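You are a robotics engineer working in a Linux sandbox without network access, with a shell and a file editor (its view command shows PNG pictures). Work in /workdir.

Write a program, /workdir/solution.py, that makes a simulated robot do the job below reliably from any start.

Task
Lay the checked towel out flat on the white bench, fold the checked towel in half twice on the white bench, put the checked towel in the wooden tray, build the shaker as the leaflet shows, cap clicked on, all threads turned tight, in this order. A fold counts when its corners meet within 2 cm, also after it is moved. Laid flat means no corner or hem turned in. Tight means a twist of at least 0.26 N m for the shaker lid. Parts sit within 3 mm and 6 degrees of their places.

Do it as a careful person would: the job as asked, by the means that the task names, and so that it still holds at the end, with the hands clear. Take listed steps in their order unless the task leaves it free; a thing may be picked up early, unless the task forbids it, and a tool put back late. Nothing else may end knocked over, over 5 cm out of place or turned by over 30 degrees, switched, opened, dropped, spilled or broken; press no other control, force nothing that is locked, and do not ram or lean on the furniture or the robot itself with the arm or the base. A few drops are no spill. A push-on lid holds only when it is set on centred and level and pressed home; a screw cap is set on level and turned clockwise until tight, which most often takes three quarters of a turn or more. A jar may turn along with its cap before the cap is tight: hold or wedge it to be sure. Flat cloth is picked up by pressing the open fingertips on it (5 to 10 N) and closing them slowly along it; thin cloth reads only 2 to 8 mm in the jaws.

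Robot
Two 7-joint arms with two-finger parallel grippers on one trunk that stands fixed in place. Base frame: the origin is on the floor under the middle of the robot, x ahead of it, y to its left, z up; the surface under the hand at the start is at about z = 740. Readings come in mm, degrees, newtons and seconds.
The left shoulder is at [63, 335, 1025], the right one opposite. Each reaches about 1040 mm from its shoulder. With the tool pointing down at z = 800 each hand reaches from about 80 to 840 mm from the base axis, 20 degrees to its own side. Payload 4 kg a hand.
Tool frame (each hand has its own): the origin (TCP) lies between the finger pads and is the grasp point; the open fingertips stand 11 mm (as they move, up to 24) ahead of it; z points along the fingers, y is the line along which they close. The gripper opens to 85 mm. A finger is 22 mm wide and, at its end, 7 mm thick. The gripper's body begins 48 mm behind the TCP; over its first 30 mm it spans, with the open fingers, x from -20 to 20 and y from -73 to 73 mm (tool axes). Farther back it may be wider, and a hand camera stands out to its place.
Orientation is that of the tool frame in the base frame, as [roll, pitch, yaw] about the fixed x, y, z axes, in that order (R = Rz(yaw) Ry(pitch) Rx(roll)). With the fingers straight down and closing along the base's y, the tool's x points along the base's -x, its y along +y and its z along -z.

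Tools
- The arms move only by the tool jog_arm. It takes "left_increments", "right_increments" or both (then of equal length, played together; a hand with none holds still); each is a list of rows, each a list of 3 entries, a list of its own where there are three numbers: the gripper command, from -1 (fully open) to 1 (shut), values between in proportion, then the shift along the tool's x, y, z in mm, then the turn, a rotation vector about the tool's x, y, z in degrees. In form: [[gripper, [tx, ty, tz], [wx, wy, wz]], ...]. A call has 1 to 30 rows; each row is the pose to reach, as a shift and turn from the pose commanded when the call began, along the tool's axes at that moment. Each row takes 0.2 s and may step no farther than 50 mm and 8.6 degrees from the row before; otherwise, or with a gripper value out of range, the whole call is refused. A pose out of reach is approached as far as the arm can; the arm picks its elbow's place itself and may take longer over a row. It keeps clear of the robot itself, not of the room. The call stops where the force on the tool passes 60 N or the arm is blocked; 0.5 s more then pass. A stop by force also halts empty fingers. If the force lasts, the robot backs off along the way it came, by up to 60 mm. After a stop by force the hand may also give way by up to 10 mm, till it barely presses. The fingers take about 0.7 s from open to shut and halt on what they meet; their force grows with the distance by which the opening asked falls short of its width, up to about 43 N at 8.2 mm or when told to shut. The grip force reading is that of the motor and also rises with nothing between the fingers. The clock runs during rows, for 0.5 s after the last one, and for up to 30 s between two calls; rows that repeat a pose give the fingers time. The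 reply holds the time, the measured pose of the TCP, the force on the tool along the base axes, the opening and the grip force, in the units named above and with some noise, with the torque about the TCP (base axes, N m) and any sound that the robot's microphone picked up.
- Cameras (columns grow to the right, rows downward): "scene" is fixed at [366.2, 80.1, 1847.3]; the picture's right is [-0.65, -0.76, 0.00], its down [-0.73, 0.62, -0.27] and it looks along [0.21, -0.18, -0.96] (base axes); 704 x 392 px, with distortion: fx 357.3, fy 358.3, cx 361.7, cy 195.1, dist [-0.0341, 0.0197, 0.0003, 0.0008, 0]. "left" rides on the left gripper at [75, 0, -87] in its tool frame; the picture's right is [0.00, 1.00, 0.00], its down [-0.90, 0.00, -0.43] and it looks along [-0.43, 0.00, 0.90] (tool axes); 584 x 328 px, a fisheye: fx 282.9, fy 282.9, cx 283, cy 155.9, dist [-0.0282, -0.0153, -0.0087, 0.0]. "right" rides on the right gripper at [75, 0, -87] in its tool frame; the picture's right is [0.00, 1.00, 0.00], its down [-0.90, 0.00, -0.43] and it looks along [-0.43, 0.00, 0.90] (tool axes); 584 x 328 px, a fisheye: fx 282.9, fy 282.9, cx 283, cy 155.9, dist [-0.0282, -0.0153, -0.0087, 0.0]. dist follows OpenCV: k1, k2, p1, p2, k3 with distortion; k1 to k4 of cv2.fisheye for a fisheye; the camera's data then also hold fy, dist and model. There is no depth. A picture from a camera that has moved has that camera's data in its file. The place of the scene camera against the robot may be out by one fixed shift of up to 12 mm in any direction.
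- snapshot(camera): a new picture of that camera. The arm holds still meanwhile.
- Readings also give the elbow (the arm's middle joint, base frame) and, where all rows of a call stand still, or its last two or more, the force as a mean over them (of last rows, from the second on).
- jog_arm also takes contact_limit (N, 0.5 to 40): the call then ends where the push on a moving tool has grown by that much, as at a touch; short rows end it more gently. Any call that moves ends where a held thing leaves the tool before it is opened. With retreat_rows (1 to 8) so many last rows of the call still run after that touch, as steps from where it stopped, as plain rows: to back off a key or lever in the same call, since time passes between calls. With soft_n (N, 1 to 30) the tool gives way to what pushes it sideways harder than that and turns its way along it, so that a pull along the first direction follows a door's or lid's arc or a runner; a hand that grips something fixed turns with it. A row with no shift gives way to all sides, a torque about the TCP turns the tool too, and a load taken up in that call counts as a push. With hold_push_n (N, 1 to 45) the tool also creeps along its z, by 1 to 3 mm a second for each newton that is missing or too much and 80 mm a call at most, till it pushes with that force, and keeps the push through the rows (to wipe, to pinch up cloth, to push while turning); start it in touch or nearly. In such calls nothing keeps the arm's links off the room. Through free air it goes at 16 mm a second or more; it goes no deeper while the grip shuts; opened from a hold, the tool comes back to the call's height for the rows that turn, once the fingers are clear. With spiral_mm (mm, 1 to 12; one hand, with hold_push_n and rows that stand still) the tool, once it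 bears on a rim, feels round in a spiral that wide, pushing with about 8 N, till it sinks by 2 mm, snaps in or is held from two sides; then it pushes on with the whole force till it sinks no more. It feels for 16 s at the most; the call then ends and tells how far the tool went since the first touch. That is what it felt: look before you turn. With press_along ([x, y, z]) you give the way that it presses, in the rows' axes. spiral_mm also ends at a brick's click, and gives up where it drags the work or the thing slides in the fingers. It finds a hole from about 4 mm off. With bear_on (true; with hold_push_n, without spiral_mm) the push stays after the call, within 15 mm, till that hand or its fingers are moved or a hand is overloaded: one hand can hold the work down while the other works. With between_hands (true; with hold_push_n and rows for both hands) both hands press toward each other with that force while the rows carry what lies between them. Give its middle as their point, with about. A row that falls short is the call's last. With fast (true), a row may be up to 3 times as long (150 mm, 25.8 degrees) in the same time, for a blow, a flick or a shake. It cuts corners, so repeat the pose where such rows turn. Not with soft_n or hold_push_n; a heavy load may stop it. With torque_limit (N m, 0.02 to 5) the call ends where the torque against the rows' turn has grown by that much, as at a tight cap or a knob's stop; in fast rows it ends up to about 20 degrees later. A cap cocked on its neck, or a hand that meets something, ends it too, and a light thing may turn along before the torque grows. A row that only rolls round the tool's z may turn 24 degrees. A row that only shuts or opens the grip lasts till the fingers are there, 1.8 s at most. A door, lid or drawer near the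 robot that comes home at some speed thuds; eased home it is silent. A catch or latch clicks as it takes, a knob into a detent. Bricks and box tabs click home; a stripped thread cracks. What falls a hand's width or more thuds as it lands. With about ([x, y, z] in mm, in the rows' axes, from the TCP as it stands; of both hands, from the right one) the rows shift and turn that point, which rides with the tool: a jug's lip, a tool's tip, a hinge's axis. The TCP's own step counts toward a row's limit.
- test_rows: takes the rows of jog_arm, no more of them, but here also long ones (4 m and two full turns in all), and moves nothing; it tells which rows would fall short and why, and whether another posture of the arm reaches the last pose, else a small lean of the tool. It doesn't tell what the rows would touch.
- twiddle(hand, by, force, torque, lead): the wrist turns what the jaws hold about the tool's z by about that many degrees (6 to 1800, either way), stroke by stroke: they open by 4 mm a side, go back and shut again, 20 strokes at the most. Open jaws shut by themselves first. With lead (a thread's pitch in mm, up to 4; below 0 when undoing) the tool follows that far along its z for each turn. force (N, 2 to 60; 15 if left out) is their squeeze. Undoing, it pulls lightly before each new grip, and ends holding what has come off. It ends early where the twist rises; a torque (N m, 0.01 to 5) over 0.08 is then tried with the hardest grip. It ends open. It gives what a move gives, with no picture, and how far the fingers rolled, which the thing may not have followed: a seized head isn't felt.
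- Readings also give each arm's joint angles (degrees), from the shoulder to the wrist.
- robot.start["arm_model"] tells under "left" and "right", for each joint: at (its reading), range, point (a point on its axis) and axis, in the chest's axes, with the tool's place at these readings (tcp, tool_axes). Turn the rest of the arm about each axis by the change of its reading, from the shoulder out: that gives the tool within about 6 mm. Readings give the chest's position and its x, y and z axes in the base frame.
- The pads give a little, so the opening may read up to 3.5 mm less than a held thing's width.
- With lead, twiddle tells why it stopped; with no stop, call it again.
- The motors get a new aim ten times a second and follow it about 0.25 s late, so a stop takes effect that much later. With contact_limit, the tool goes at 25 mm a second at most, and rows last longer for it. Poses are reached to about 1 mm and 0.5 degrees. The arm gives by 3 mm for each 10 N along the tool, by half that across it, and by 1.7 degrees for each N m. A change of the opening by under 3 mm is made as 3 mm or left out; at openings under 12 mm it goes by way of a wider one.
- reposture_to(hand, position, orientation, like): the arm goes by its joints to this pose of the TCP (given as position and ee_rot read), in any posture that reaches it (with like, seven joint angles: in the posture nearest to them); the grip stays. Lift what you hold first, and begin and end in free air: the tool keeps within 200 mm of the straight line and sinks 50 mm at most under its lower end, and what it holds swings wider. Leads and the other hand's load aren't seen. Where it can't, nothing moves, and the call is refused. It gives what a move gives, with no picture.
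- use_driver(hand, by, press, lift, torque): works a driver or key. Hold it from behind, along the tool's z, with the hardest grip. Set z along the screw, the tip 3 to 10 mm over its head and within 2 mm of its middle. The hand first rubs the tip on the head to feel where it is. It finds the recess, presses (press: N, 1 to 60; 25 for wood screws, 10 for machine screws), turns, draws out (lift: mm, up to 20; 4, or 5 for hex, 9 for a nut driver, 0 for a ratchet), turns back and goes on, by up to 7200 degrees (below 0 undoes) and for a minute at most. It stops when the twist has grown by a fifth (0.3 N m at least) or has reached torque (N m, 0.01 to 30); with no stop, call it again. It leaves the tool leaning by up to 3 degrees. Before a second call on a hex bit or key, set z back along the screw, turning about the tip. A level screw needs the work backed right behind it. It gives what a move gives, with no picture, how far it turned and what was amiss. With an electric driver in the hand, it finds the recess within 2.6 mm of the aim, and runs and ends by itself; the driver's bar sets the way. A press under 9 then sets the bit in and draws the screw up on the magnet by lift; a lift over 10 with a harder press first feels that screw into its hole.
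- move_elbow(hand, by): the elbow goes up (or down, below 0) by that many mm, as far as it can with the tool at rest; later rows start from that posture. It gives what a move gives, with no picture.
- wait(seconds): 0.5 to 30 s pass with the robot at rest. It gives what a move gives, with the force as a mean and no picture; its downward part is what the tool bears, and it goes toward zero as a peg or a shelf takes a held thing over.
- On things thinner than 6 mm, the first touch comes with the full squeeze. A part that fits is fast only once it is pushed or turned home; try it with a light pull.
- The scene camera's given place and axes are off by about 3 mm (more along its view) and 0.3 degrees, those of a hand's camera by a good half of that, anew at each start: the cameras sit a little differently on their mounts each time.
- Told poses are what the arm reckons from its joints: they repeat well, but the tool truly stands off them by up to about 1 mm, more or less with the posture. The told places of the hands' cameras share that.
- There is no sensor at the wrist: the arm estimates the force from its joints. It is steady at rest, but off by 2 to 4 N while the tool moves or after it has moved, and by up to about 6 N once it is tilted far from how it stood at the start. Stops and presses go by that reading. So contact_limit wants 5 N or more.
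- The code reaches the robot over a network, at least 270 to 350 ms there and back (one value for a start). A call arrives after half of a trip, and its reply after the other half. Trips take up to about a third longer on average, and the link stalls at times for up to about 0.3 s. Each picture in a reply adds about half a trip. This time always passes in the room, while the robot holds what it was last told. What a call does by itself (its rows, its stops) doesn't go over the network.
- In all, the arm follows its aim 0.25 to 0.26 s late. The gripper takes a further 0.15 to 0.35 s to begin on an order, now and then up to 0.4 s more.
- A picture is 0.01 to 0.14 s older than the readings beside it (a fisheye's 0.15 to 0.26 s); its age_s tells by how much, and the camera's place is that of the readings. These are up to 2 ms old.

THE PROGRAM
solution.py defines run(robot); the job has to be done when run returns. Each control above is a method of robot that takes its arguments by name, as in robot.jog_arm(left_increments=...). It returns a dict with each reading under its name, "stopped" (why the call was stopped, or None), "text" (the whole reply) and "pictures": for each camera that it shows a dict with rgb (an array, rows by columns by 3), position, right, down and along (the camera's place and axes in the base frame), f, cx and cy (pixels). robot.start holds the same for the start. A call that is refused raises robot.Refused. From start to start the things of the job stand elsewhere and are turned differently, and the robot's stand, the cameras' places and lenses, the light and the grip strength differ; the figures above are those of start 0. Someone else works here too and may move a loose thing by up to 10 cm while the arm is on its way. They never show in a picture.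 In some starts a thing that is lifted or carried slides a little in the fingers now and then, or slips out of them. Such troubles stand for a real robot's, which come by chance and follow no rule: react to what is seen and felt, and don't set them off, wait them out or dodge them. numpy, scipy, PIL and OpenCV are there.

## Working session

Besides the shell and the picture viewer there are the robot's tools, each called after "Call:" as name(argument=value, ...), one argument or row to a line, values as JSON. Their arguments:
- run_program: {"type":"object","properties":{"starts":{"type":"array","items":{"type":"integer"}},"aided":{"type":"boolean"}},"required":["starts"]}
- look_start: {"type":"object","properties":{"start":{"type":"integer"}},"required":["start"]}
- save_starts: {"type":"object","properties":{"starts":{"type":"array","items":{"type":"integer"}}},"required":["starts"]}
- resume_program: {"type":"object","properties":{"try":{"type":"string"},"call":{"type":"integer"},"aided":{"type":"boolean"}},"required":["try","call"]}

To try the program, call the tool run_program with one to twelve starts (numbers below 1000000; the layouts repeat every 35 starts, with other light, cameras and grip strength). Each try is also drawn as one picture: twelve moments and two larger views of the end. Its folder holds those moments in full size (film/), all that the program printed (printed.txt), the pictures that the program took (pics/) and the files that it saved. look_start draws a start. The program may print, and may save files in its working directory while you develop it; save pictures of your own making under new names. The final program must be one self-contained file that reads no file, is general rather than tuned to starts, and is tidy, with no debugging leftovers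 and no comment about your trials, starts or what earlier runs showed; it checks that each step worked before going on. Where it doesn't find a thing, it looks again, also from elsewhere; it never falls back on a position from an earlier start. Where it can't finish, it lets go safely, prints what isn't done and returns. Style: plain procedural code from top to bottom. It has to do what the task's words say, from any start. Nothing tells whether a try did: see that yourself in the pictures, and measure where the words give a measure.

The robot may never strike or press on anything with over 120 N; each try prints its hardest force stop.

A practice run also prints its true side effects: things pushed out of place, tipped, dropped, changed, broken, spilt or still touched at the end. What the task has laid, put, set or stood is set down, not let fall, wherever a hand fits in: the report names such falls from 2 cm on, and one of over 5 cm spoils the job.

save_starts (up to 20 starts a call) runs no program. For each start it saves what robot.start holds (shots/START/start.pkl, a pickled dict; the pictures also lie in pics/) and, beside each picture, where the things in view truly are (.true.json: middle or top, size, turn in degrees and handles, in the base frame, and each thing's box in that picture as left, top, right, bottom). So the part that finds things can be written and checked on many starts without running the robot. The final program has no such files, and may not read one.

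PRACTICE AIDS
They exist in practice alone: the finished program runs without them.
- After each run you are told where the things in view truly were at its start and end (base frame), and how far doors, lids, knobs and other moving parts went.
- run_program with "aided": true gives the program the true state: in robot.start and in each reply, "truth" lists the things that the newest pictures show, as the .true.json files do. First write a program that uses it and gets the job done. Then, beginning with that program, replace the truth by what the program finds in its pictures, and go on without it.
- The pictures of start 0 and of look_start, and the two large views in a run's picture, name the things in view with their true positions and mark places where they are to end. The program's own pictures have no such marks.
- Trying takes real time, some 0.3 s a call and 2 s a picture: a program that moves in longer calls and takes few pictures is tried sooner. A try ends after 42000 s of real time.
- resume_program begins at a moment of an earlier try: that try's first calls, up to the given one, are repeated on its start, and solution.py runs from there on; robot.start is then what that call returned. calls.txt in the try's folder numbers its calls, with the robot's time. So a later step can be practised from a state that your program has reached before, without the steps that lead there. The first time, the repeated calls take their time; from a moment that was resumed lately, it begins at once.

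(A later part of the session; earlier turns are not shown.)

Call:
run_program(
  starts=[0,9,24,1,12,7,27,14,2,20,11,17],
  aided=true,
)

```text
start 0: the program ran to its end; ended at 235 s after 101 calls; force stops 0; side effects: none; picture: runs/026_start0/film.png
truly, at the start (base frame, mm): checked towel middle [554.0, -120.0, 743.0], its own corners [[347.0, 43.0, 744.0], [586.0, -129.0, 743.0], [723.0, -298.0, 741.0], [488.0, -103.0, 742.0]], 57% lying open; white bench top [680.0, 210.0, 740.0], turned -90.0 degrees; linen tray top [576.0, 215.0, 746.0], turned -75.0 degrees; shaker bottle middle [656.0, -438.0, 823.0], turned -16.0 degrees; wire mixing ball middle [441.0, -326.0, 768.0], turned -88.0 degrees; strainer middle [531.0, -323.0, 767.0], turned -88.0 degrees; carry ring middle [533.0, -407.0, 752.0], turned -88.0 degrees; shaker lid middle [409.0, -460.0, 764.0], turned -154.0 degrees; spout cap middle [663.0, -356.0, 758.0], turned 114.0 degrees; grey draining board middle [533.0, -365.0, 746.0], turned -88.0 degrees; wooden tray middle [576.0, 215.0, 752.0], turned -75.0 degrees
truly, at the end (base frame, mm): checked towel middle [587.0, 223.0, 769.0], its own corners [[506.0, 212.0, 747.0], [607.0, 251.0, 764.0], [539.0, 321.0, 776.0], [587.0, 216.0, 747.0]], 23% lying open; white bench top [680.0, 210.0, 740.0], turned -90.0 degrees; linen tray top [576.0, 218.0, 746.0], turned -76.0 degrees; shaker bottle middle [656.0, -438.0, 823.0], turned -16.0 degrees; wire mixing ball middle [441.0, -326.0, 768.0], turned -88.0 degrees; strainer middle [531.0, -323.0, 767.0], turned -88.0 degrees; carry ring middle [533.0, -407.0, 752.0], turned -88.0 degrees; shaker lid middle [409.0, -460.0, 764.0], turned -154.0 degrees; spout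 cap middle [663.0, -356.0, 758.0], turned 114.0 degrees; wooden tray middle [576.0, 218.0, 752.0], turned -76.0 degrees; grey draining board middle [533.0, -365.0, 746.0], turned -88.0 degrees; pink t-shirt middle [521.0, 483.0, 773.0], its own corners (two of the hem, then the upper outer ends) [[516.0, 485.0, 768.0], [520.0, 457.0, 741.0], [539.0, 532.0, 741.0], [565.0, 384.0, 741.0]], the middle of its top edge [593.0, 473.0, 742.0], 18% lying open

start 9: the program ran to its end; ended at 255 s after 107 calls; force stops 0; side effects: none; picture: runs/026_start9/film.png
truly, at the start (base frame, mm): checked towel middle [504.0, -220.0, 743.0], its own corners [[297.0, -57.0, 744.0], [536.0, -229.0, 743.0], [673.0, -398.0, 741.0], [438.0, -203.0, 742.0]], 57% lying open; white bench top [630.0, 110.0, 740.0], turned -90.0 degrees; linen tray top [483.0, 143.0, 746.0], turned -94.0 degrees; shaker bottle middle [601.0, -507.0, 823.0], turned 33.0 degrees; wire mixing ball middle [379.0, -415.0, 768.0], turned -90.0 degrees; strainer middle [469.0, -415.0, 767.0], turned -90.0 degrees; carry ring middle [468.0, -499.0, 752.0], turned -90.0 degrees; shaker lid middle [371.0, -499.0, 767.0], turned -90.0 degrees; spout cap middle [554.0, -415.0, 758.0], turned -90.0 degrees; wooden tray middle [483.0, 143.0, 752.0], turned -94.0 degrees; grey draining board middle [469.0, -457.0, 746.0], turned -90.0 degrees; shaker leaflet middle [805.0, -263.0, 873.0], turned -89.0 degrees
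truly, at the end (base frame, mm): checked towel middle [426.0, 47.0, 761.0], its own corners [[405.0, 145.0, 753.0], [475.0, 157.0, 758.0], [386.0, -129.0, 742.0], [364.0, -119.0, 743.0]], 31% lying open; white bench top [630.0, 110.0, 740.0], turned -90.0 degrees; linen tray top [483.0, 143.0, 746.0], turned -94.0 degrees; shaker bottle middle [601.0, -507.0, 823.0], turned 33.0 degrees; wire mixing ball middle [379.0, -415.0, 768.0], turned -90.0 degrees; strainer middle [469.0, -415.0, 767.0], turned -90.0 degrees; carry ring middle [468.0, -499.0, 752.0], turned -90.0 degrees; shaker lid middle [371.0, -499.0, 767.0], turned -90.0 degrees; spout cap middle [554.0, -415.0, 758.0], turned -90.0 degrees; wooden tray middle [483.0, 143.0, 752.0], turned -94.0 degrees; grey draining board middle [469.0, -457.0, 746.0], turned -90.0 degrees; shaker leaflet middle [805.0, -263.0, 873.0], turned -89.0 degrees; pink t-shirt middle [471.0, 383.0, 773.0], its own corners (two of the hem, then the upper outer ends) [[466.0, 385.0, 768.0], [470.0, 357.0, 741.0], [489.0, 432.0, 741.0], [515.0, 284.0, 741.0]], the middle of its top edge [543.0, 373.0, 742.0], 18% lying open

start 24: the program ran to its end; ended at 227 s after 97 calls; force stops 0; side effects: none; picture: runs/026_start24/film.png
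truly, at the start (base frame, mm): checked towel middle [504.0, -170.0, 743.0], its own corners [[297.0, -7.0, 744.0], [536.0, -179.0, 743.0], [673.0, -348.0, 741.0], [438.0, -153.0, 742.0]], 57% lying open; white bench top [630.0, 160.0, 740.0], turned -90.0 degrees; linen tray top [548.0, 128.0, 746.0], turned -99.0 degrees; shaker bottle middle [550.0, -448.0, 823.0], turned -90.0 degrees; wire mixing ball middle [370.0, -368.0, 768.0], turned -90.0 degrees; strainer middle [647.0, -388.0, 759.0], turned 102.0 degrees; carry ring middle [467.0, -454.0, 752.0], turned 167.0 degrees; shaker lid middle [375.0, -457.0, 767.0], turned -180.0 degrees; spout cap middle [680.0, -467.0, 750.0], turned -64.0 degrees; wooden tray middle [548.0, 128.0, 752.0], turned -99.0 degrees; grey draining board middle [460.0, -410.0, 746.0], turned -90.0 degrees
truly, at the end (base frame, mm): checked towel middle [381.0, -130.0, 748.0], its own corners [[267.0, -155.0, 752.0], [263.0, -158.0, 741.0], [265.0, -162.0, 742.0], [262.0, -171.0, 743.0]], 27% lying open; white bench top [630.0, 160.0, 740.0], turned -90.0 degrees; linen tray top [545.0, 129.0, 746.0], turned -99.0 degrees; shaker bottle middle [550.0, -448.0, 823.0], turned -90.0 degrees; wire mixing ball middle [370.0, -368.0, 768.0], turned -90.0 degrees; strainer middle [647.0, -388.0, 759.0], turned 102.0 degrees; carry ring middle [467.0, -454.0, 752.0], turned 167.0 degrees; shaker lid middle [375.0, -457.0, 767.0], turned -180.0 degrees; spout cap middle [680.0, -467.0, 750.0], turned -64.0 degrees; grey draining board middle [460.0, -410.0, 746.0], turned -90.0 degrees; wooden tray middle [545.0, 129.0, 752.0], turned -99.0 degrees; shaker leaflet middle [832.0, -263.0, 873.0], turned -85.0 degrees
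EXC RuntimeError: lost

start 1: the program ran to its end; ended at 131 s after 51 calls; force stops 0; side effects: checked towel is still touched; picture: runs/026_start1/film.png
truly, at the start (base frame, mm): checked towel middle [604.0, -120.0, 743.0], its own corners [[397.0, 43.0, 744.0], [636.0, -129.0, 743.0], [773.0, -298.0, 741.0], [538.0, -103.0, 742.0]], 57% lying open; white bench top [730.0, 210.0, 740.0], turned -90.0 degrees; linen tray top [607.0, 223.0, 746.0], turned -98.0 degrees; shaker bottle middle [650.0, -398.0, 823.0], turned -90.0 degrees; wire mixing ball middle [470.0, -318.0, 768.0], turned -90.0 degrees; strainer middle [560.0, -318.0, 767.0], turned -90.0 degrees; carry ring middle [558.0, -402.0, 752.0], turned -90.0 degrees; shaker lid middle [446.0, -442.0, 765.0], turned -126.0 degrees; spout cap middle [748.0, -433.0, 750.0], turned 161.0 degrees; grey draining board middle [560.0, -360.0, 746.0], turned -90.0 degrees
truly, at the end (base frame, mm): checked towel middle [462.0, -95.0, 742.0], its own corners [[363.0, 69.0, 729.0], [355.0, -237.0, 728.0], [356.0, -250.0, 731.0], [371.0, 64.0, 741.0]], 49% lying open; white bench top [730.0, 210.0, 740.0], turned -90.0 degrees; shaker bottle middle [650.0, -398.0, 823.0], turned -90.0 degrees; wire mixing ball middle [470.0, -318.0, 768.0], turned -90.0 degrees; strainer middle [560.0, -318.0, 767.0], turned -89.0 degrees; carry ring middle [558.0, -402.0, 752.0], turned -90.0 degrees; shaker lid middle [446.0, -442.0, 765.0], turned -126.0 degrees; spout cap middle [748.0, -433.0, 750.0], turned 161.0 degrees; wooden tray middle [607.0, 223.0, 752.0], turned -98.0 degrees; grey draining board middle [560.0, -360.0, 746.0], turned -90.0 degrees; shaker leaflet middle [938.0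, -220.0, 873.0], turned -84.0 degrees
EXC Refused: it found no way there; nothing moved

start 12: the program ran to its end; ended at 205 s after 91 calls; force stops 0; side effects: none; picture: runs/026_start12/film.png
truly, at the start (base frame, mm): checked towel middle [554.0, -120.0, 743.0], its own corners [[347.0, 43.0, 744.0], [586.0, -129.0, 743.0], [723.0, -298.0, 741.0], [488.0, -103.0, 742.0]], 57% lying open; white bench top [680.0, 210.0, 740.0], turned -90.0 degrees; linen tray top [601.0, 196.0, 746.0], turned -94.0 degrees; shaker bottle middle [692.0, -368.0, 815.0], turned -129.0 degrees; wire mixing ball middle [430.0, -367.0, 767.0], turned 108.0 degrees; strainer middle [517.0, -321.0, 767.0], turned -87.0 degrees; carry ring middle [567.0, -411.0, 752.0], turned 131.0 degrees; shaker lid middle [422.0, -444.0, 767.0], turned -91.0 degrees; spout cap middle [346.0, -375.0, 750.0], turned 140.0 degrees; grey draining board middle [519.0, -363.0, 746.0], turned -87.0 degrees; wooden tray middle [601.0, 196.0, 752.0], turned -94.0 degrees
truly, at the end (base frame, mm): checked towel middle [406.0, -80.0, 748.0], its own corners [[301.0, -130.0, 729.0], [304.0, -104.0, 717.0], [297.0, -111.0, 718.0], [303.0, -128.0, 729.0]], 25% lying open; white bench top [680.0, 210.0, 740.0], turned -90.0 degrees; linen tray top [601.0, 196.0, 746.0], turned -94.0 degrees; shaker bottle middle [692.0, -368.0, 815.0], turned -129.0 degrees; wire mixing ball middle [430.0, -367.0, 767.0], turned 108.0 degrees; strainer middle [517.0, -321.0, 767.0], turned -87.0 degrees; carry ring middle [567.0, -411.0, 752.0], turned 131.0 degrees; shaker lid middle [422.0, -444.0, 767.0], turned -91.0 degrees; spout cap middle [346.0, -375.0, 750.0], turned 140.0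 degrees; grey draining board middle [519.0, -363.0, 746.0], turned -87.0 degrees; wooden tray middle [601.0, 196.0, 752.0], turned -94.0 degrees; shaker leaflet middle [870.0, -174.0, 873.0], turned -83.0 degrees
EXC RuntimeError: lost

start 7: the program ran to its end; ended at 248 s after 101 calls; force stops 0; side effects: none; picture: runs/026_start7/film.png
truly, at the start (base frame, mm): checked towel middle [554.0, -120.0, 743.0], its own corners [[347.0, 43.0, 744.0], [586.0, -129.0, 743.0], [723.0, -298.0, 741.0], [488.0, -103.0, 742.0]], 57% lying open; white bench top [680.0, 210.0, 740.0], turned -90.0 degrees; linen tray top [652.0, 212.0, 746.0], turned -116.0 degrees; shaker bottle middle [618.0, -389.0, 823.0], turned -174.0 degrees; wire mixing ball middle [386.0, -332.0, 767.0], turned -121.0 degrees; strainer middle [503.0, -319.0, 767.0], turned -91.0 degrees; carry ring middle [501.0, -403.0, 752.0], turned -91.0 degrees; shaker lid middle [404.0, -402.0, 767.0], turned -91.0 degrees; spout cap middle [588.0, -320.0, 758.0], turned -91.0 degrees; grey draining board middle [503.0, -361.0, 746.0], turned -91.0 degrees; wooden tray middle [652.0, 212.0, 752.0], turned -116.0 degrees
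truly, at the end (base frame, mm): checked towel middle [405.0, -94.0, 745.0], its own corners [[297.0, -93.0, 726.0], [304.0, -89.0, 698.0], [289.0, -93.0, 705.0], [294.0, -101.0, 718.0]], 27% lying open; white bench top [680.0, 210.0, 740.0], turned -90.0 degrees; linen tray top [652.0, 212.0, 746.0], turned -116.0 degrees; shaker bottle middle [618.0, -389.0, 823.0], turned -174.0 degrees; wire mixing ball middle [386.0, -332.0, 767.0], turned -121.0 degrees; strainer middle [503.0, -319.0, 767.0], turned -91.0 degrees; carry ring middle [501.0, -403.0, 752.0], turned -91.0 degrees; shaker lid middle [404.0, -402.0, 767.0], turned -91.0 degrees; spout cap middle [588.0, -320.0, 758.0], turned -91.0 degrees; grey draining board middle [503.0, -361.0, 746.0], turned -91.0 degrees; wooden tray middle [652.0, 212.0, 752.0], turned -116.0 degrees
EXC RuntimeError: lost

start 27: the program ran to its end; ended at 132 s after 52 calls; force stops 0; side effects: checked towel is still touched; picture: runs/026_start27/film.png
truly, at the start (base frame, mm): checked towel middle [604.0, -70.0, 743.0], its own corners [[397.0, 93.0, 744.0], [636.0, -79.0, 743.0], [773.0, -248.0, 741.0], [538.0, -53.0, 742.0]], 57% lying open; white bench top [730.0, 260.0, 740.0], turned -90.0 degrees; linen tray top [641.0, 288.0, 746.0], turned -82.0 degrees; shaker bottle middle [646.0, -349.0, 823.0], turned -88.0 degrees; wire mixing ball middle [464.0, -275.0, 768.0], turned -88.0 degrees; strainer middle [554.0, -272.0, 767.0], turned -88.0 degrees; carry ring middle [555.0, -356.0, 752.0], turned -88.0 degrees; shaker lid middle [404.0, -348.0, 764.0], turned 65.0 degrees; spout cap middle [828.0, -358.0, 750.0], turned -16.0 degrees; grey draining board middle [555.0, -314.0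, 746.0], turned -88.0 degrees; wooden tray middle [641.0, 288.0, 752.0], turned -82.0 degrees
truly, at the end (base frame, mm): checked towel middle [461.0, -46.0, 742.0], its own corners [[367.0, 122.0, 738.0], [356.0, -187.0, 719.0], [357.0, -198.0, 721.0], [366.0, 117.0, 739.0]], 48% lying open; white bench top [730.0, 260.0, 740.0], turned -90.0 degrees; shaker bottle middle [646.0, -349.0, 823.0], turned -88.0 degrees; wire mixing ball middle [464.0, -275.0, 768.0], turned -88.0 degrees; strainer middle [554.0, -272.0, 767.0], turned -88.0 degrees; carry ring middle [555.0, -356.0, 752.0], turned -88.0 degrees; shaker lid middle [404.0, -348.0, 764.0], turned 65.0 degrees; spout cap middle [828.0, -358.0, 750.0], turned -16.0 degrees; wooden tray middle [641.0, 288.0, 752.0], turned -82.0 degrees; grey draining board middle [555.0, -314.0, 746.0], turned -88.0 degrees; shaker leaflet middle [946.0, -87.0, 873.0], turned -92.0 degrees
EXC Refused: it found no way there; nothing moved

start 14: the program ran to its end; ended at 233 s after 99 calls; force stops 2, the hardest at 72 N; side effects: none; picture: runs/026_start14/film.png
truly, at the start (base frame, mm): checked towel middle [504.0, -120.0, 743.0], its own corners [[297.0, 43.0, 744.0], [536.0, -129.0, 743.0], [673.0, -298.0, 741.0], [438.0, -103.0, 742.0]], 57% lying open; white bench top [630.0, 210.0, 740.0], turned -90.0 degrees; linen tray top [490.0, 222.0, 746.0], turned -84.0 degrees; shaker bottle middle [681.0, -453.0, 815.0], turned 141.0 degrees; wire mixing ball middle [370.0, -318.0, 768.0], turned -90.0 degrees; strainer middle [460.0, -318.0, 767.0], turned -90.0 degrees; carry ring middle [693.0, -360.0, 744.0], turned 85.0 degrees; shaker lid middle [309.0, -379.0, 764.0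], turned -1.0 degrees; spout cap middle [363.0, -466.0, 750.0], turned 48.0 degrees; wooden tray middle [490.0, 222.0, 752.0], turned -84.0 degrees; grey draining board middle [460.0, -360.0, 746.0], turned -90.0 degrees
truly, at the end (base frame, mm): checked towel middle [358.0, -74.0, 743.0], its own corners [[253.0, -134.0, 709.0], [253.0, -101.0, 717.0], [253.0, -103.0, 718.0], [260.0, -148.0, 710.0]], 29% lying open; white bench top [630.0, 210.0, 740.0], turned -90.0 degrees; linen tray top [490.0, 222.0, 746.0], turned -84.0 degrees; shaker bottle middle [681.0, -453.0, 815.0], turned 141.0 degrees; strainer middle [460.0, -318.0, 767.0], turned -90.0 degrees; carry ring middle [693.0, -360.0, 744.0], turned 85.0 degrees; wooden tray middle [490.0, 222.0, 752.0], turned -84.0 degrees; grey draining board middle [460.0, -360.0, 746.0], turned -90.0 degrees; pink t-shirt middle [471.0, 483.0, 773.0], its own corners (two of the hem, then the upper outer ends) [[466.0, 485.0, 768.0], [470.0, 457.0, 741.0], [489.0, 532.0, 741.0], [515.0, 384.0, 741.0]], the middle of its top edge [543.0, 473.0, 742.0], 18% lying open
EXC RuntimeError: lost

start 2: the program ran to its end; ended at 158 s after 56 calls; force stops 0; side effects: checked towel is still touched; picture: runs/026_start2/film.png
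truly, at the start (base frame, mm): checked towel middle [604.0, -220.0, 743.0], its own corners [[397.0, -57.0, 744.0], [636.0, -229.0, 743.0], [773.0, -398.0, 741.0], [538.0, -203.0, 742.0]], 57% lying open; white bench top [730.0, 110.0, 740.0], turned -90.0 degrees; linen tray top [698.0, 138.0, 746.0], turned -99.0 degrees; shaker bottle middle [668.0, -516.0, 823.0], turned -124.0 degrees; wire mixing ball middle [470.0, -418.0, 768.0], turned -90.0 degrees; strainer middle [560.0, -418.0, 767.0], turned -90.0 degrees; carry ring middle [558.0, -502.0, 752.0], turned -90.0 degrees; shaker lid middle [427.0, -483.0, 767.0], turned -173.0 degrees; spout cap middle [472.0, -562.0, 750.0], turned -161.0 degrees; wooden tray middle [698.0, 138.0, 752.0], turned -99.0 degrees; grey draining board middle [560.0, -460.0, 746.0], turned -90.0 degrees
truly, at the end (base frame, mm): checked towel middle [461.0, -196.0, 742.0], its own corners [[364.0, -29.0, 729.0], [355.0, -344.0, 725.0], [356.0, -352.0, 727.0], [361.0, -38.0, 735.0]], 49% lying open; white bench top [730.0, 110.0, 740.0], turned -90.0 degrees; linen tray top [698.0, 138.0, 746.0], turned -99.0 degrees; shaker bottle middle [668.0, -516.0, 823.0], turned -124.0 degrees; wire mixing ball middle [470.0, -418.0, 768.0], turned -90.0 degrees; strainer middle [560.0, -418.0, 767.0], turned -90.0 degrees; carry ring middle [558.0, -502.0, 752.0], turned -90.0 degrees; shaker lid middle [427.0, -483.0, 767.0], turned -173.0 degrees; spout cap middle [472.0, -562.0, 750.0], turned -161.0 degrees; wooden tray middle [698.0, 138.0, 752.0], turned -99.0 degrees; grey draining board middle [560.0, -460.0, 746.0], turned -90.0 degrees
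EXC RuntimeError: no grip

start 20: the program ran to its end; ended at 153 s after 55 calls; force stops 0; side effects: checked towel is still touched; picture: runs/026_start20/film.png
truly, at the start (base frame, mm): checked towel middle [454.0, -170.0, 743.0], its own corners [[247.0, -7.0, 744.0], [486.0, -179.0, 743.0], [623.0, -348.0, 741.0], [388.0, -153.0, 742.0]], 57% lying open; white bench top [580.0, 160.0, 740.0], turned -90.0 degrees; linen tray top [465.0, 153.0, 746.0], turned -93.0 degrees; shaker bottle middle [637.0, -453.0, 815.0], turned 126.0 degrees; wire mixing ball middle [359.0, -403.0, 767.0], turned -75.0 degrees; strainer middle [398.0, -375.0, 767.0], turned -94.0 degrees; carry ring middle [390.0, -458.0, 752.0], turned -94.0 degrees; shaker lid middle [245.0, -492.0, 763.0], turned 131.0 degrees; spout cap middle [268.0, -394.0, 758.0], turned 14.0 degrees; grey draining board middle [395.0, -416.0, 746.0], turned -94.0 degrees; wooden tray middle [465.0, 153.0, 752.0], turned -93.0 degrees; shaker leaflet middle [762.0, -171.0, 873.0], turned -93.0 degrees
truly, at the end (base frame, mm): checked towel middle [310.0, -150.0, 742.0], its own corners [[215.0, 19.0, 735.0], [207.0, -288.0, 719.0], [205.0, -304.0, 722.0], [214.0, 12.0, 736.0]], 49% lying open; white bench top [580.0, 160.0, 740.0], turned -90.0 degrees; linen tray top [465.0, 153.0, 746.0], turned -93.0 degrees; shaker bottle middle [637.0, -453.0, 815.0], turned 126.0 degrees; wire mixing ball middle [359.0, -403.0, 767.0], turned -75.0 degrees; strainer middle [398.0, -375.0, 767.0], turned -94.0 degrees; carry ring middle [390.0, -458.0, 752.0], turned -94.0 degrees; shaker lid middle [245.0, -492.0, 763.0], turned 131.0 degrees; spout cap middle [268.0, -394.0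, 758.0], turned 14.0 degrees; wooden tray middle [465.0, 153.0, 752.0], turned -93.0 degrees; shaker leaflet middle [762.0, -171.0, 873.0], turned -93.0 degrees; grey draining board middle [395.0, -416.0, 746.0], turned -94.0 degrees
EXC RuntimeError: no grip

start 11: the program ran to its end; ended at 253 s after 96 calls; force stops 0; side effects: none; picture: runs/026_start11/film.png
truly, at the start (base frame, mm): checked towel middle [504.0, -220.0, 743.0], its own corners [[297.0, -57.0, 744.0], [536.0, -229.0, 743.0], [673.0, -398.0, 741.0], [438.0, -203.0, 742.0]], 57% lying open; white bench top [630.0, 110.0, 740.0], turned -90.0 degrees; linen tray top [595.0, 62.0, 746.0], turned -88.0 degrees; shaker bottle middle [550.0, -451.0, 823.0], turned -75.0 degrees; wire mixing ball middle [338.0, -453.0, 767.0], turned 34.0 degrees; strainer middle [460.0, -418.0, 767.0], turned -90.0 degrees; carry ring middle [458.0, -502.0, 752.0], turned -90.0 degrees; shaker lid middle [343.0, -545.0, 764.0], turned 120.0 degrees; spout cap middle [663.0, -490.0, 750.0], turned 34.0 degrees; grey draining board middle [460.0, -460.0, 746.0], turned -90.0 degrees; wooden tray middle [595.0, 62.0, 752.0], turned -88.0 degrees
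truly, at the end (base frame, mm): checked towel middle [572.0, 59.0, 751.0], its own corners [[461.0, 4.0, 768.0], [467.0, -2.0, 747.0], [468.0, 2.0, 749.0], [469.0, -41.0, 747.0]], 30% lying open; white bench top [630.0, 110.0, 740.0], turned -90.0 degrees; linen tray top [595.0, 63.0, 746.0], turned -88.0 degrees; shaker bottle middle [560.0, -452.0, 823.0], turned -75.0 degrees; wire mixing ball middle [342.0, -452.0, 767.0], turned 35.0 degrees; strainer middle [480.0, -425.0, 767.0], turned -106.0 degrees; carry ring middle [468.0, -502.0, 752.0], turned -91.0 degrees; shaker lid middle [344.0, -545.0, 764.0], turned 116.0 degrees; spout cap middle [663.0, -490.0, 750.0], turned 34.0 degrees; grey draining board middle [470.0, -460.0, 746.0], turned -91.0 degrees; wooden tray middle [595.0, 63.0, 752.0], turned -88.0 degrees; pink t-shirt middle [471.0, 383.0, 773.0], its own corners (two of the hem, then the upper outer ends) [[466.0, 385.0, 768.0], [470.0, 357.0, 741.0], [489.0, 432.0, 741.0], [515.0, 284.0, 741.0]], the middle of its top edge [543.0, 373.0, 742.0], 18% lying open; shaker leaflet middle [830.0, -311.0, 873.0], turned -88.0 degrees

start 17: the program ran to its end; ended at 146 s after 50 calls; force stops 0; side effects: checked towel is still touched; picture: runs/026_start17/film.png
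truly, at the start (base frame, mm): checked towel middle [454.0, -220.0, 743.0], its own corners [[247.0, -57.0, 744.0], [486.0, -229.0, 743.0], [623.0, -398.0, 741.0], [388.0, -203.0, 742.0]], 57% lying open; white bench top [580.0, 110.0, 740.0], turned -90.0 degrees; linen tray top [469.0, 131.0, 746.0], turned -78.0 degrees; shaker bottle middle [495.0, -505.0, 823.0], turned -90.0 degrees; wire mixing ball middle [315.0, -424.0, 768.0], turned -90.0 degrees; strainer middle [596.0, -502.0, 759.0], turned -90.0 degrees; carry ring middle [404.0, -509.0, 752.0], turned -90.0 degrees; shaker lid middle [307.0, -508.0, 767.0], turned -90.0 degrees; spout cap middle [628.0, -424.0, 750.0], turned -145.0 degrees; grey draining board middle [405.0, -467.0, 746.0], turned -90.0 degrees; wooden tray middle [469.0, 131.0, 752.0], turned -78.0 degrees
truly, at the end (base frame, mm): checked towel middle [317.0, -191.0, 742.0], its own corners [[220.0, -23.0, 741.0], [206.0, -334.0, 731.0], [207.0, -344.0, 732.0], [220.0, -30.0, 743.0]], 50% lying open; white bench top [580.0, 110.0, 740.0], turned -90.0 degrees; linen tray top [469.0, 131.0, 746.0], turned -78.0 degrees; shaker bottle middle [495.0, -505.0, 823.0], turned -90.0 degrees; wire mixing ball middle [315.0, -424.0, 768.0], turned -90.0 degrees; carry ring middle [404.0, -509.0, 752.0], turned -90.0 degrees; shaker lid middle [307.0, -508.0, 767.0], turned -90.0 degrees; spout cap middle [628.0, -424.0, 750.0], turned -145.0 degrees; wooden tray middle [469.0, 131.0, 752.0], turned -78.0 degrees; grey draining board middle [405.0, -467.0, 746.0], turned -90.0 degrees; shaker leaflet middle [785.0, -276.0, 873.0], turned -92.0 degrees
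EXC Refused: it found no way there; nothing moved
```

Call:
run_program(
  starts=[3,4,8,13,16,21,29,34,30,18],
  aided=true,
)

```text
start 3: the program ran to its end; ended at 61 s after 21 calls; force stops 0; side effects: none; picture: runs/027_start3/film.png
truly, at the start (base frame, mm): checked towel middle [604.0, -120.0, 743.0], its own corners [[397.0, 43.0, 744.0], [636.0, -129.0, 743.0], [773.0, -298.0, 741.0], [538.0, -103.0, 742.0]], 57% lying open; white bench top [730.0, 210.0, 740.0], turned -90.0 degrees; linen tray top [582.0, 166.0, 746.0], turned -87.0 degrees; shaker bottle middle [689.0, -421.0, 823.0], turned 116.0 degrees; wire mixing ball middle [470.0, -318.0, 768.0], turned -90.0 degrees; strainer middle [560.0, -318.0, 767.0], turned -90.0 degrees; carry ring middle [558.0, -402.0, 752.0], turned -90.0 degrees; shaker lid middle [448.0, -444.0, 765.0], turned 37.0 degrees; spout cap middle [461.0, -243.0, 750.0], turned -18.0 degrees; grey draining board middle [560.0, -360.0, 746.0], turned -90.0 degrees; wooden tray middle [582.0, 166.0, 752.0], turned -87.0 degrees
truly, at the end (base frame, mm): checked towel middle [569.0, 227.0, 769.0], its own corners [[609.0, 265.0, 750.0], [558.0, 102.0, 747.0], [542.0, 185.0, 749.0], [530.0, 221.0, 798.0]], 23% lying open; white bench top [730.0, 210.0, 740.0], turned -90.0 degrees; linen tray top [582.0, 166.0, 746.0], turned -87.0 degrees; shaker bottle middle [626.0, -251.0, 815.0], turned 117.0 degrees; wire mixing ball middle [470.0, -318.0, 768.0], turned -90.0 degrees; strainer middle [560.0, -318.0, 767.0], turned -90.0 degrees; carry ring middle [558.0, -402.0, 752.0], turned -90.0 degrees; shaker lid middle [448.0, -444.0, 765.0], turned 37.0 degrees; spout cap middle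 [461.0, -243.0, 750.0], turned -18.0 degrees; wooden tray middle [582.0, 166.0, 752.0], turned -87.0 degrees; grey draining board middle [560.0, -360.0, 746.0], turned -90.0 degrees; shaker leaflet middle [938.0, -147.0, 873.0], turned -93.0 degrees; pink t-shirt middle [571.0, 483.0, 773.0], its own corners (two of the hem, then the upper outer ends) [[566.0, 485.0, 768.0], [570.0, 457.0, 741.0], [589.0, 532.0, 741.0], [615.0, 384.0, 741.0]], the middle of its top edge [643.0, 473.0, 742.0], 18% lying open
EXC RuntimeError: slipped

start 4: the program ran to its end; ended at 31 s after 8 calls; force stops 0; side effects: checked towel is still touched; picture: runs/027_start4/film.png
truly, at the start (base frame, mm): checked towel middle [554.0, -120.0, 743.0], its own corners [[347.0, 43.0, 744.0], [586.0, -129.0, 743.0], [723.0, -298.0, 741.0], [488.0, -103.0, 742.0]], 57% lying open; white bench top [680.0, 210.0, 740.0], turned -90.0 degrees; linen tray top [584.0, 244.0, 746.0], turned -79.0 degrees; shaker bottle middle [739.0, -370.0, 806.0], turned -86.0 degrees; wire mixing ball middle [421.0, -414.0, 767.0], turned -33.0 degrees; strainer middle [510.0, -318.0, 767.0], turned -90.0 degrees; carry ring middle [488.0, -427.0, 752.0], turned -120.0 degrees; shaker lid middle [364.0, -418.0, 764.0], turned 78.0 degrees; spout cap middle [597.0, -418.0, 758.0], turned 103.0 degrees; grey draining board middle [510.0, -360.0, 746.0], turned -90.0 degrees
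truly, at the end (base frame, mm): checked towel middle [544.0, -88.0, 869.0], its own corners [[572.0, -142.0, 884.0], [597.0, -93.0, 1117.0], [591.0, -218.0, 764.0], [595.0, -30.0, 741.0]], 18% lying open; white bench top [680.0, 210.0, 740.0], turned -90.0 degrees; linen tray top [584.0, 244.0, 746.0], turned -79.0 degrees; shaker bottle middle [739.0, -370.0, 806.0], turned -86.0 degrees; wire mixing ball middle [421.0, -414.0, 767.0], turned -33.0 degrees; strainer middle [510.0, -318.0, 767.0], turned -90.0 degrees; carry ring middle [488.0, -427.0, 752.0], turned -120.0 degrees; shaker lid middle [364.0, -418.0, 764.0], turned 78.0 degrees; spout cap middle [597.0, -418.0, 758.0], turned 103.0 degrees; grey draining board middle [510.0, -360.0, 746.0], turned -90.0 degrees
EXC RuntimeError: lost

start 8: the program ran to its end; ended at 334 s after 132 calls; force stops 0; side effects: none; picture: runs/027_start8/film.png
truly, at the start (base frame, mm): checked towel middle [604.0, -120.0, 743.0], its own corners [[397.0, 43.0, 744.0], [636.0, -129.0, 743.0], [773.0, -298.0, 741.0], [538.0, -103.0, 742.0]], 57% lying open; white bench top [730.0, 210.0, 740.0], turned -90.0 degrees; linen tray top [602.0, 245.0, 746.0], turned -100.0 degrees; shaker bottle middle [773.0, -424.0, 769.0], turned -79.0 degrees; wire mixing ball middle [499.0, -334.0, 767.0], turned -71.0 degrees; strainer middle [768.0, -340.0, 759.0], turned 55.0 degrees; carry ring middle [558.0, -402.0, 752.0], turned -90.0 degrees; shaker lid middle [417.0, -445.0, 763.0], turned -110.0 degrees; spout cap middle [637.0, -384.0, 758.0], turned -10.0 degrees; grey draining board middle [560.0, -360.0, 746.0], turned -90.0 degrees
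truly, at the end (base frame, mm): checked towel middle [599.0, 294.0, 775.0], its own corners [[645.0, 385.0, 749.0], [658.0, 295.0, 821.0], [651.0, 316.0, 748.0], [601.0, 307.0, 796.0]], 17% lying open; white bench top [730.0, 210.0, 740.0], turned -90.0 degrees; shaker bottle middle [580.0, -108.0, 815.0], turned 168.0 degrees; carry ring middle [593.0, -107.0, 868.0], turned -87.0 degrees; shaker lid middle [580.0, -108.0, 893.0], turned -106.0 degrees; spout cap middle [580.0, -108.0, 907.0], turned -8.0 degrees; wooden tray middle [602.0, 245.0, 752.0], turned -100.0 degrees; grey draining board middle [559.0, -360.0, 746.0], turned -90.0 degrees; shaker leaflet middle [932.0, -222.0, 873.0], turned -85.0 degrees

start 13: the program ran to its end; ended at 152 s after 74 calls; force stops 0; side effects: shaker ball on the floor; shaker bottle is still touched; picture: runs/027_start13/film.png
truly, at the start (base frame, mm): checked towel middle [504.0, -120.0, 743.0], its own corners [[297.0, 43.0, 744.0], [536.0, -129.0, 743.0], [673.0, -298.0, 741.0], [438.0, -103.0, 742.0]], 57% lying open; white bench top [630.0, 210.0, 740.0], turned -90.0 degrees; linen tray top [523.0, 216.0, 746.0], turned -93.0 degrees; shaker bottle middle [707.0, -437.0, 769.0], turned 82.0 degrees; wire mixing ball middle [370.0, -318.0, 768.0], turned -90.0 degrees; strainer middle [631.0, -365.0, 759.0], turned 91.0 degrees; carry ring middle [458.0, -402.0, 752.0], turned -90.0 degrees; shaker lid middle [362.0, -402.0, 767.0], turned -90.0 degrees; spout cap middle [296.0, -473.0, 750.0], turned -153.0 degrees; wooden tray middle [523.0, 216.0, 752.0], turned -93.0 degrees; grey draining board middle [460.0, -360.0, 746.0], turned -90.0 degrees
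truly, at the end (base frame, mm): checked towel middle [527.0, 254.0, 776.0], its own corners [[552.0, 290.0, 747.0], [504.0, 195.0, 760.0], [540.0, 180.0, 753.0], [519.0, 250.0, 802.0]], 13% lying open; white bench top [630.0, 210.0, 740.0], turned -90.0 degrees; linen tray top [523.0, 216.0, 746.0], turned -93.0 degrees; shaker bottle middle [530.0, -111.0, 815.0], turned 156.0 degrees; wire mixing ball middle [398.0, -1168.0, 19.0], turned 110.0 degrees; strainer middle [672.0, -435.0, 759.0], turned 83.0 degrees; carry ring middle [460.0, -402.0, 752.0], turned -90.0 degrees; shaker lid middle [358.0, -414.0, 767.0], turned -86.0 degrees; spout cap middle [296.0, -473.0, 750.0], turned -153.0 degrees; grey draining board middle [460.0, -360.0, 746.0], turned -90.0 degrees; shaker leaflet middle [839.0, -209.0, 873.0], turned -93.0 degrees; wooden tray middle [523.0, 216.0, 752.0], turned -93.0 degrees
EXC RuntimeError: slipped

start 16: the program ran to its end; ended at 143 s after 66 calls; force stops 0; side effects: shaker bottle is still touched; picture: runs/027_start16/film.png
truly, at the start (base frame, mm): checked towel middle [554.0, -170.0, 743.0], its own corners [[347.0, -7.0, 744.0], [586.0, -179.0, 743.0], [723.0, -348.0, 741.0], [488.0, -153.0, 742.0]], 57% lying open; white bench top [680.0, 160.0, 740.0], turned -90.0 degrees; linen tray top [559.0, 119.0, 746.0], turned -88.0 degrees; shaker bottle middle [635.0, -469.0, 823.0], turned -106.0 degrees; wire mixing ball middle [419.0, -368.0, 768.0], turned -89.0 degrees; strainer middle [509.0, -367.0, 767.0], turned -89.0 degrees; carry ring middle [509.0, -451.0, 752.0], turned -89.0 degrees; shaker lid middle [367.0, -493.0, 763.0], turned -11.0 degrees; spout cap middle [657.0, -406.0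, 754.0], turned 91.0 degrees; grey draining board middle [510.0, -409.0, 746.0], turned -89.0 degrees; wooden tray middle [559.0, 119.0, 752.0], turned -88.0 degrees
truly, at the end (base frame, mm): checked towel middle [571.0, 152.0, 771.0], its own corners [[492.0, 240.0, 783.0], [658.0, 188.0, 779.0], [630.0, 156.0, 748.0], [556.0, 177.0, 792.0]], 19% lying open; linen tray top [559.0, 119.0, 746.0], turned -88.0 degrees; shaker bottle middle [592.0, -194.0, 768.0], turned -179.0 degrees; wire mixing ball middle [961.0, 392.0, 759.0], turned -24.0 degrees; strainer middle [655.0, -277.0, 758.0], turned -131.0 degrees; carry ring middle [640.0, -214.0, 761.0], turned -29.0 degrees; shaker lid middle [518.0, -340.0, 767.0], turned -37.0 degrees; spout cap middle [657.0, -406.0, 754.0], turned 91.0 degrees; grey draining board middle [510.0, -409.0, 746.0], turned -89.0 degrees; wooden tray middle [559.0, 119.0, 752.0], turned -88.0 degrees; shaker leaflet middle [863.0, -285.0, 873.0], turned -91.0 degrees
EXC RuntimeError: slipped

start 21: the program ran to its end; ended at 316 s after 107 calls; force stops 0; side effects: none; picture: runs/027_start21/film.png
truly, at the start (base frame, mm): checked towel middle [554.0, -170.0, 743.0], its own corners [[347.0, -7.0, 744.0], [586.0, -179.0, 743.0], [723.0, -348.0, 741.0], [488.0, -153.0, 742.0]], 57% lying open; white bench top [680.0, 160.0, 740.0], turned -90.0 degrees; linen tray top [576.0, 113.0, 746.0], turned -93.0 degrees; shaker bottle middle [696.0, -445.0, 815.0], turned -160.0 degrees; wire mixing ball middle [454.0, -475.0, 767.0], turned 165.0 degrees; strainer middle [489.0, -384.0, 767.0], turned -89.0 degrees; carry ring middle [381.0, -471.0, 752.0], turned -3.0 degrees; shaker lid middle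 [591.0, -458.0, 767.0], turned -96.0 degrees; spout cap middle [518.0, -518.0, 754.0], turned -173.0 degrees; grey draining board middle [490.0, -426.0, 746.0], turned -89.0 degrees; wooden tray middle [576.0, 113.0, 752.0], turned -93.0 degrees
truly, at the end (base frame, mm): checked towel middle [577.0, 154.0, 776.0], its own corners [[541.0, 194.0, 749.0], [606.0, 169.0, 832.0], [615.0, 94.0, 749.0], [578.0, 170.0, 804.0]], 16% lying open; white bench top [680.0, 160.0, 740.0], turned -90.0 degrees; linen tray top [576.0, 113.0, 746.0], turned -93.0 degrees; shaker bottle middle [580.0, -160.0, 815.0], turned -160.0 degrees; carry ring middle [581.0, -148.0, 868.0], turned -3.0 degrees; shaker lid middle [580.0, -160.0, 893.0], turned -101.0 degrees; spout cap middle [580.0, -160.0, 907.0], turned -176.0 degrees; wooden tray middle [576.0, 113.0, 752.0], turned -93.0 degrees; shaker leaflet middle [882.0, -268.0, 873.0], turned -98.0 degrees; grey draining board middle [490.0, -418.0, 746.0], turned -87.0 degrees

start 29: the program ran to its end; ended at 110 s after 50 calls; force stops 0; side effects: shaker bottle is still touched; picture: runs/027_start29/film.png
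truly, at the start (base frame, mm): checked towel middle [604.0, -70.0, 743.0], its own corners [[397.0, 93.0, 744.0], [636.0, -79.0, 743.0], [773.0, -248.0, 741.0], [538.0, -53.0, 742.0]], 57% lying open; white bench top [730.0, 260.0, 740.0], turned -90.0 degrees; linen tray top [630.0, 257.0, 746.0], turned -111.0 degrees; shaker bottle middle [789.0, -308.0, 798.0], turned 90.0 degrees; wire mixing ball middle [428.0, -280.0, 767.0], turned 150.0 degrees; strainer middle [560.0, -268.0, 767.0], turned -90.0 degrees; carry ring middle [558.0, -352.0, 752.0], turned -90.0 degrees; shaker lid middle [465.0, -398.0, 766.0], turned 96.0 degrees; spout cap middle [811.0, -362.0, 750.0], turned -10.0 degrees; grey draining board middle [560.0, -310.0, 746.0], turned -90.0 degrees
truly, at the end (base frame, mm): checked towel middle [622.0, 234.0, 759.0], its own corners [[681.0, 333.0, 756.0], [653.0, 321.0, 763.0], [686.0, 102.0, 762.0], [620.0, 112.0, 741.0]], 38% lying open; white bench top [730.0, 260.0, 740.0], turned -90.0 degrees; shaker bottle middle [580.0, -61.0, 815.0], turned 93.0 degrees; wire mixing ball middle [428.0, -280.0, 767.0], turned 150.0 degrees; strainer middle [560.0, -268.0, 767.0], turned -90.0 degrees; carry ring middle [558.0, -352.0, 752.0], turned -90.0 degrees; shaker lid middle [465.0, -398.0, 766.0], turned 96.0 degrees; spout cap middle [811.0, -362.0, 750.0], turned -10.0 degrees; grey draining board middle [560.0, -310.0, 746.0], turned -90.0 degrees; wooden tray middle [630.0, 257.0, 752.0], turned -111.0 degrees; shaker leaflet middle [948.0, -108.0, 873.0], turned -95.0 degrees
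EXC RuntimeError: slipped

start 34: the program ran to its end; ended at 98 s after 44 calls; force stops 0; side effects: shaker bottle is still touched; picture: runs/027_start34/film.png
truly, at the start (base frame, mm): checked towel middle [604.0, -70.0, 743.0], its own corners [[397.0, 93.0, 744.0], [636.0, -79.0, 743.0], [773.0, -248.0, 741.0], [538.0, -53.0, 742.0]], 57% lying open; white bench top [730.0, 260.0, 740.0], turned -90.0 degrees; linen tray top [663.0, 295.0, 746.0], turned -90.0 degrees; shaker bottle middle [677.0, -331.0, 823.0], turned 180.0 degrees; wire mixing ball middle [470.0, -268.0, 768.0], turned -90.0 degrees; strainer middle [560.0, -268.0, 767.0], turned -90.0 degrees; carry ring middle [533.0, -394.0, 751.0], turned -104.0 degrees; shaker lid middle [422.0, -365.0, 765.0], turned -90.0 degrees; spout cap middle [726.0, -392.0, 750.0], turned -20.0 degrees; grey draining board middle [560.0, -310.0, 746.0], turned -90.0 degrees; wooden tray middle [663.0, 295.0, 752.0], turned -90.0 degrees
truly, at the end (base frame, mm): checked towel middle [657.0, 264.0, 759.0], its own corners [[737.0, 367.0, 747.0], [679.0, 360.0, 796.0], [826.0, 203.0, 771.0], [655.0, 131.0, 741.0]], 38% lying open; white bench top [730.0, 260.0, 740.0], turned -90.0 degrees; linen tray top [663.0, 295.0, 746.0], turned -90.0 degrees; shaker bottle middle [579.0, -61.0, 815.0], turned -180.0 degrees; wire mixing ball middle [580.0, -61.0, 764.0], turned -90.0 degrees; strainer middle [648.0, -310.0, 767.0], turned -91.0 degrees; carry ring middle [533.0, -394.0, 751.0], turned -104.0 degrees; shaker lid middle [422.0, -365.0, 765.0], turned -90.0 degrees; spout cap middle [726.0, -392.0, 750.0], turned -20.0 degrees; grey draining board middle [560.0, -310.0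, 746.0], turned -90.0 degrees; wooden tray middle [663.0, 295.0, 752.0], turned -90.0 degrees; shaker leaflet middle [932.0, -193.0, 873.0], turned -89.0 degrees
EXC RuntimeError: slipped

start 30: the program ran to its end; ended at 97 s after 45 calls; force stops 0; side effects: shaker bottle is still touched; picture: runs/027_start30/film.png
truly, at the start (base frame, mm): checked towel middle [454.0, -120.0, 743.0], its own corners [[247.0, 43.0, 744.0], [486.0, -129.0, 743.0], [623.0, -298.0, 741.0], [388.0, -103.0, 742.0]], 57% lying open; white bench top [580.0, 210.0, 740.0], turned -90.0 degrees; linen tray top [418.0, 215.0, 746.0], turned -101.0 degrees; shaker bottle middle [499.0, -418.0, 823.0], turned -95.0 degrees; wire mixing ball middle [321.0, -233.0, 759.0], turned -136.0 degrees; strainer middle [584.0, -320.0, 759.0], turned -178.0 degrees; carry ring middle [415.0, -433.0, 752.0], turned -176.0 degrees; shaker lid middle [312.0, -402.0, 767.0], turned -90.0 degrees; spout cap middle [394.0, -337.0, 758.0], turned 34.0 degrees; grey draining board middle [410.0, -360.0, 746.0], turned -90.0 degrees; wooden tray middle [418.0, 215.0, 752.0], turned -101.0 degrees; shaker leaflet middle [756.0, -185.0, 873.0], turned -90.0 degrees
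truly, at the end (base frame, mm): checked towel middle [422.0, 188.0, 760.0], its own corners [[490.0, 279.0, 748.0], [458.0, 268.0, 778.0], [469.0, 77.0, 760.0], [428.0, 24.0, 741.0]], 36% lying open; white bench top [580.0, 210.0, 740.0], turned -90.0 degrees; shaker bottle middle [481.0, -109.0, 815.0], turned -95.0 degrees; wire mixing ball middle [480.0, -109.0, 764.0], turned -137.0 degrees; strainer middle [589.0, -375.0, 759.0], turned -180.0 degrees; carry ring middle [415.0, -433.0, 752.0], turned -176.0 degrees; shaker lid middle [312.0, -402.0, 767.0], turned -90.0 degrees; spout cap middle [394.0, -337.0, 758.0], turned 34.0 degrees; grey draining board middle [410.0, -360.0, 746.0], turned -90.0 degrees; shaker leaflet middle [756.0, -185.0, 873.0], turned -90.0 degrees; wooden tray middle [418.0, 215.0, 752.0], turned -101.0 degrees
EXC RuntimeError: slipped

start 18: the program ran to its end; ended at 286 s after 103 calls; force stops 0; side effects: none; picture: runs/027_start18/film.png
truly, at the start (base frame, mm): checked towel middle [604.0, -70.0, 743.0], its own corners [[397.0, 93.0, 744.0], [636.0, -79.0, 743.0], [773.0, -248.0, 741.0], [538.0, -53.0, 742.0]], 57% lying open; white bench top [730.0, 260.0, 740.0], turned -90.0 degrees; linen tray top [584.0, 286.0, 746.0], turned -75.0 degrees; shaker bottle middle [748.0, -337.0, 815.0], turned -87.0 degrees; wire mixing ball middle [468.0, -169.0, 759.0], turned 126.0 degrees; strainer middle [562.0, -280.0, 767.0], turned -90.0 degrees; carry ring middle [591.0, -378.0, 752.0], turned -31.0 degrees; shaker lid middle [450.0, -410.0, 764.0], turned 130.0 degrees; spout cap middle [647.0, -280.0, 758.0], turned -90.0 degrees; grey draining board middle [562.0, -322.0, 746.0], turned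 -90.0 degrees; wooden tray middle [584.0, 286.0, 752.0], turned -75.0 degrees
truly, at the end (base frame, mm): checked towel middle [587.0, 320.0, 771.0], its own corners [[584.0, 422.0, 767.0], [536.0, 245.0, 747.0], [567.0, 281.0, 762.0], [588.0, 324.0, 789.0]], 18% lying open; white bench top [730.0, 260.0, 740.0], turned -90.0 degrees; shaker bottle middle [580.0, -58.0, 815.0], turned -94.0 degrees; carry ring middle [581.0, -45.0, 868.0], turned -3.0 degrees; shaker lid middle [580.0, -58.0, 893.0], turned 114.0 degrees; spout cap middle [580.0, -58.0, 907.0], turned -91.0 degrees; wooden tray middle [584.0, 286.0, 752.0], turned -75.0 degrees; grey draining board middle [562.0, -322.0, 746.0], turned -90.0 degrees; shaker leaflet middle [916.0, -142.0, 873.0], turned -85.0 degrees
```

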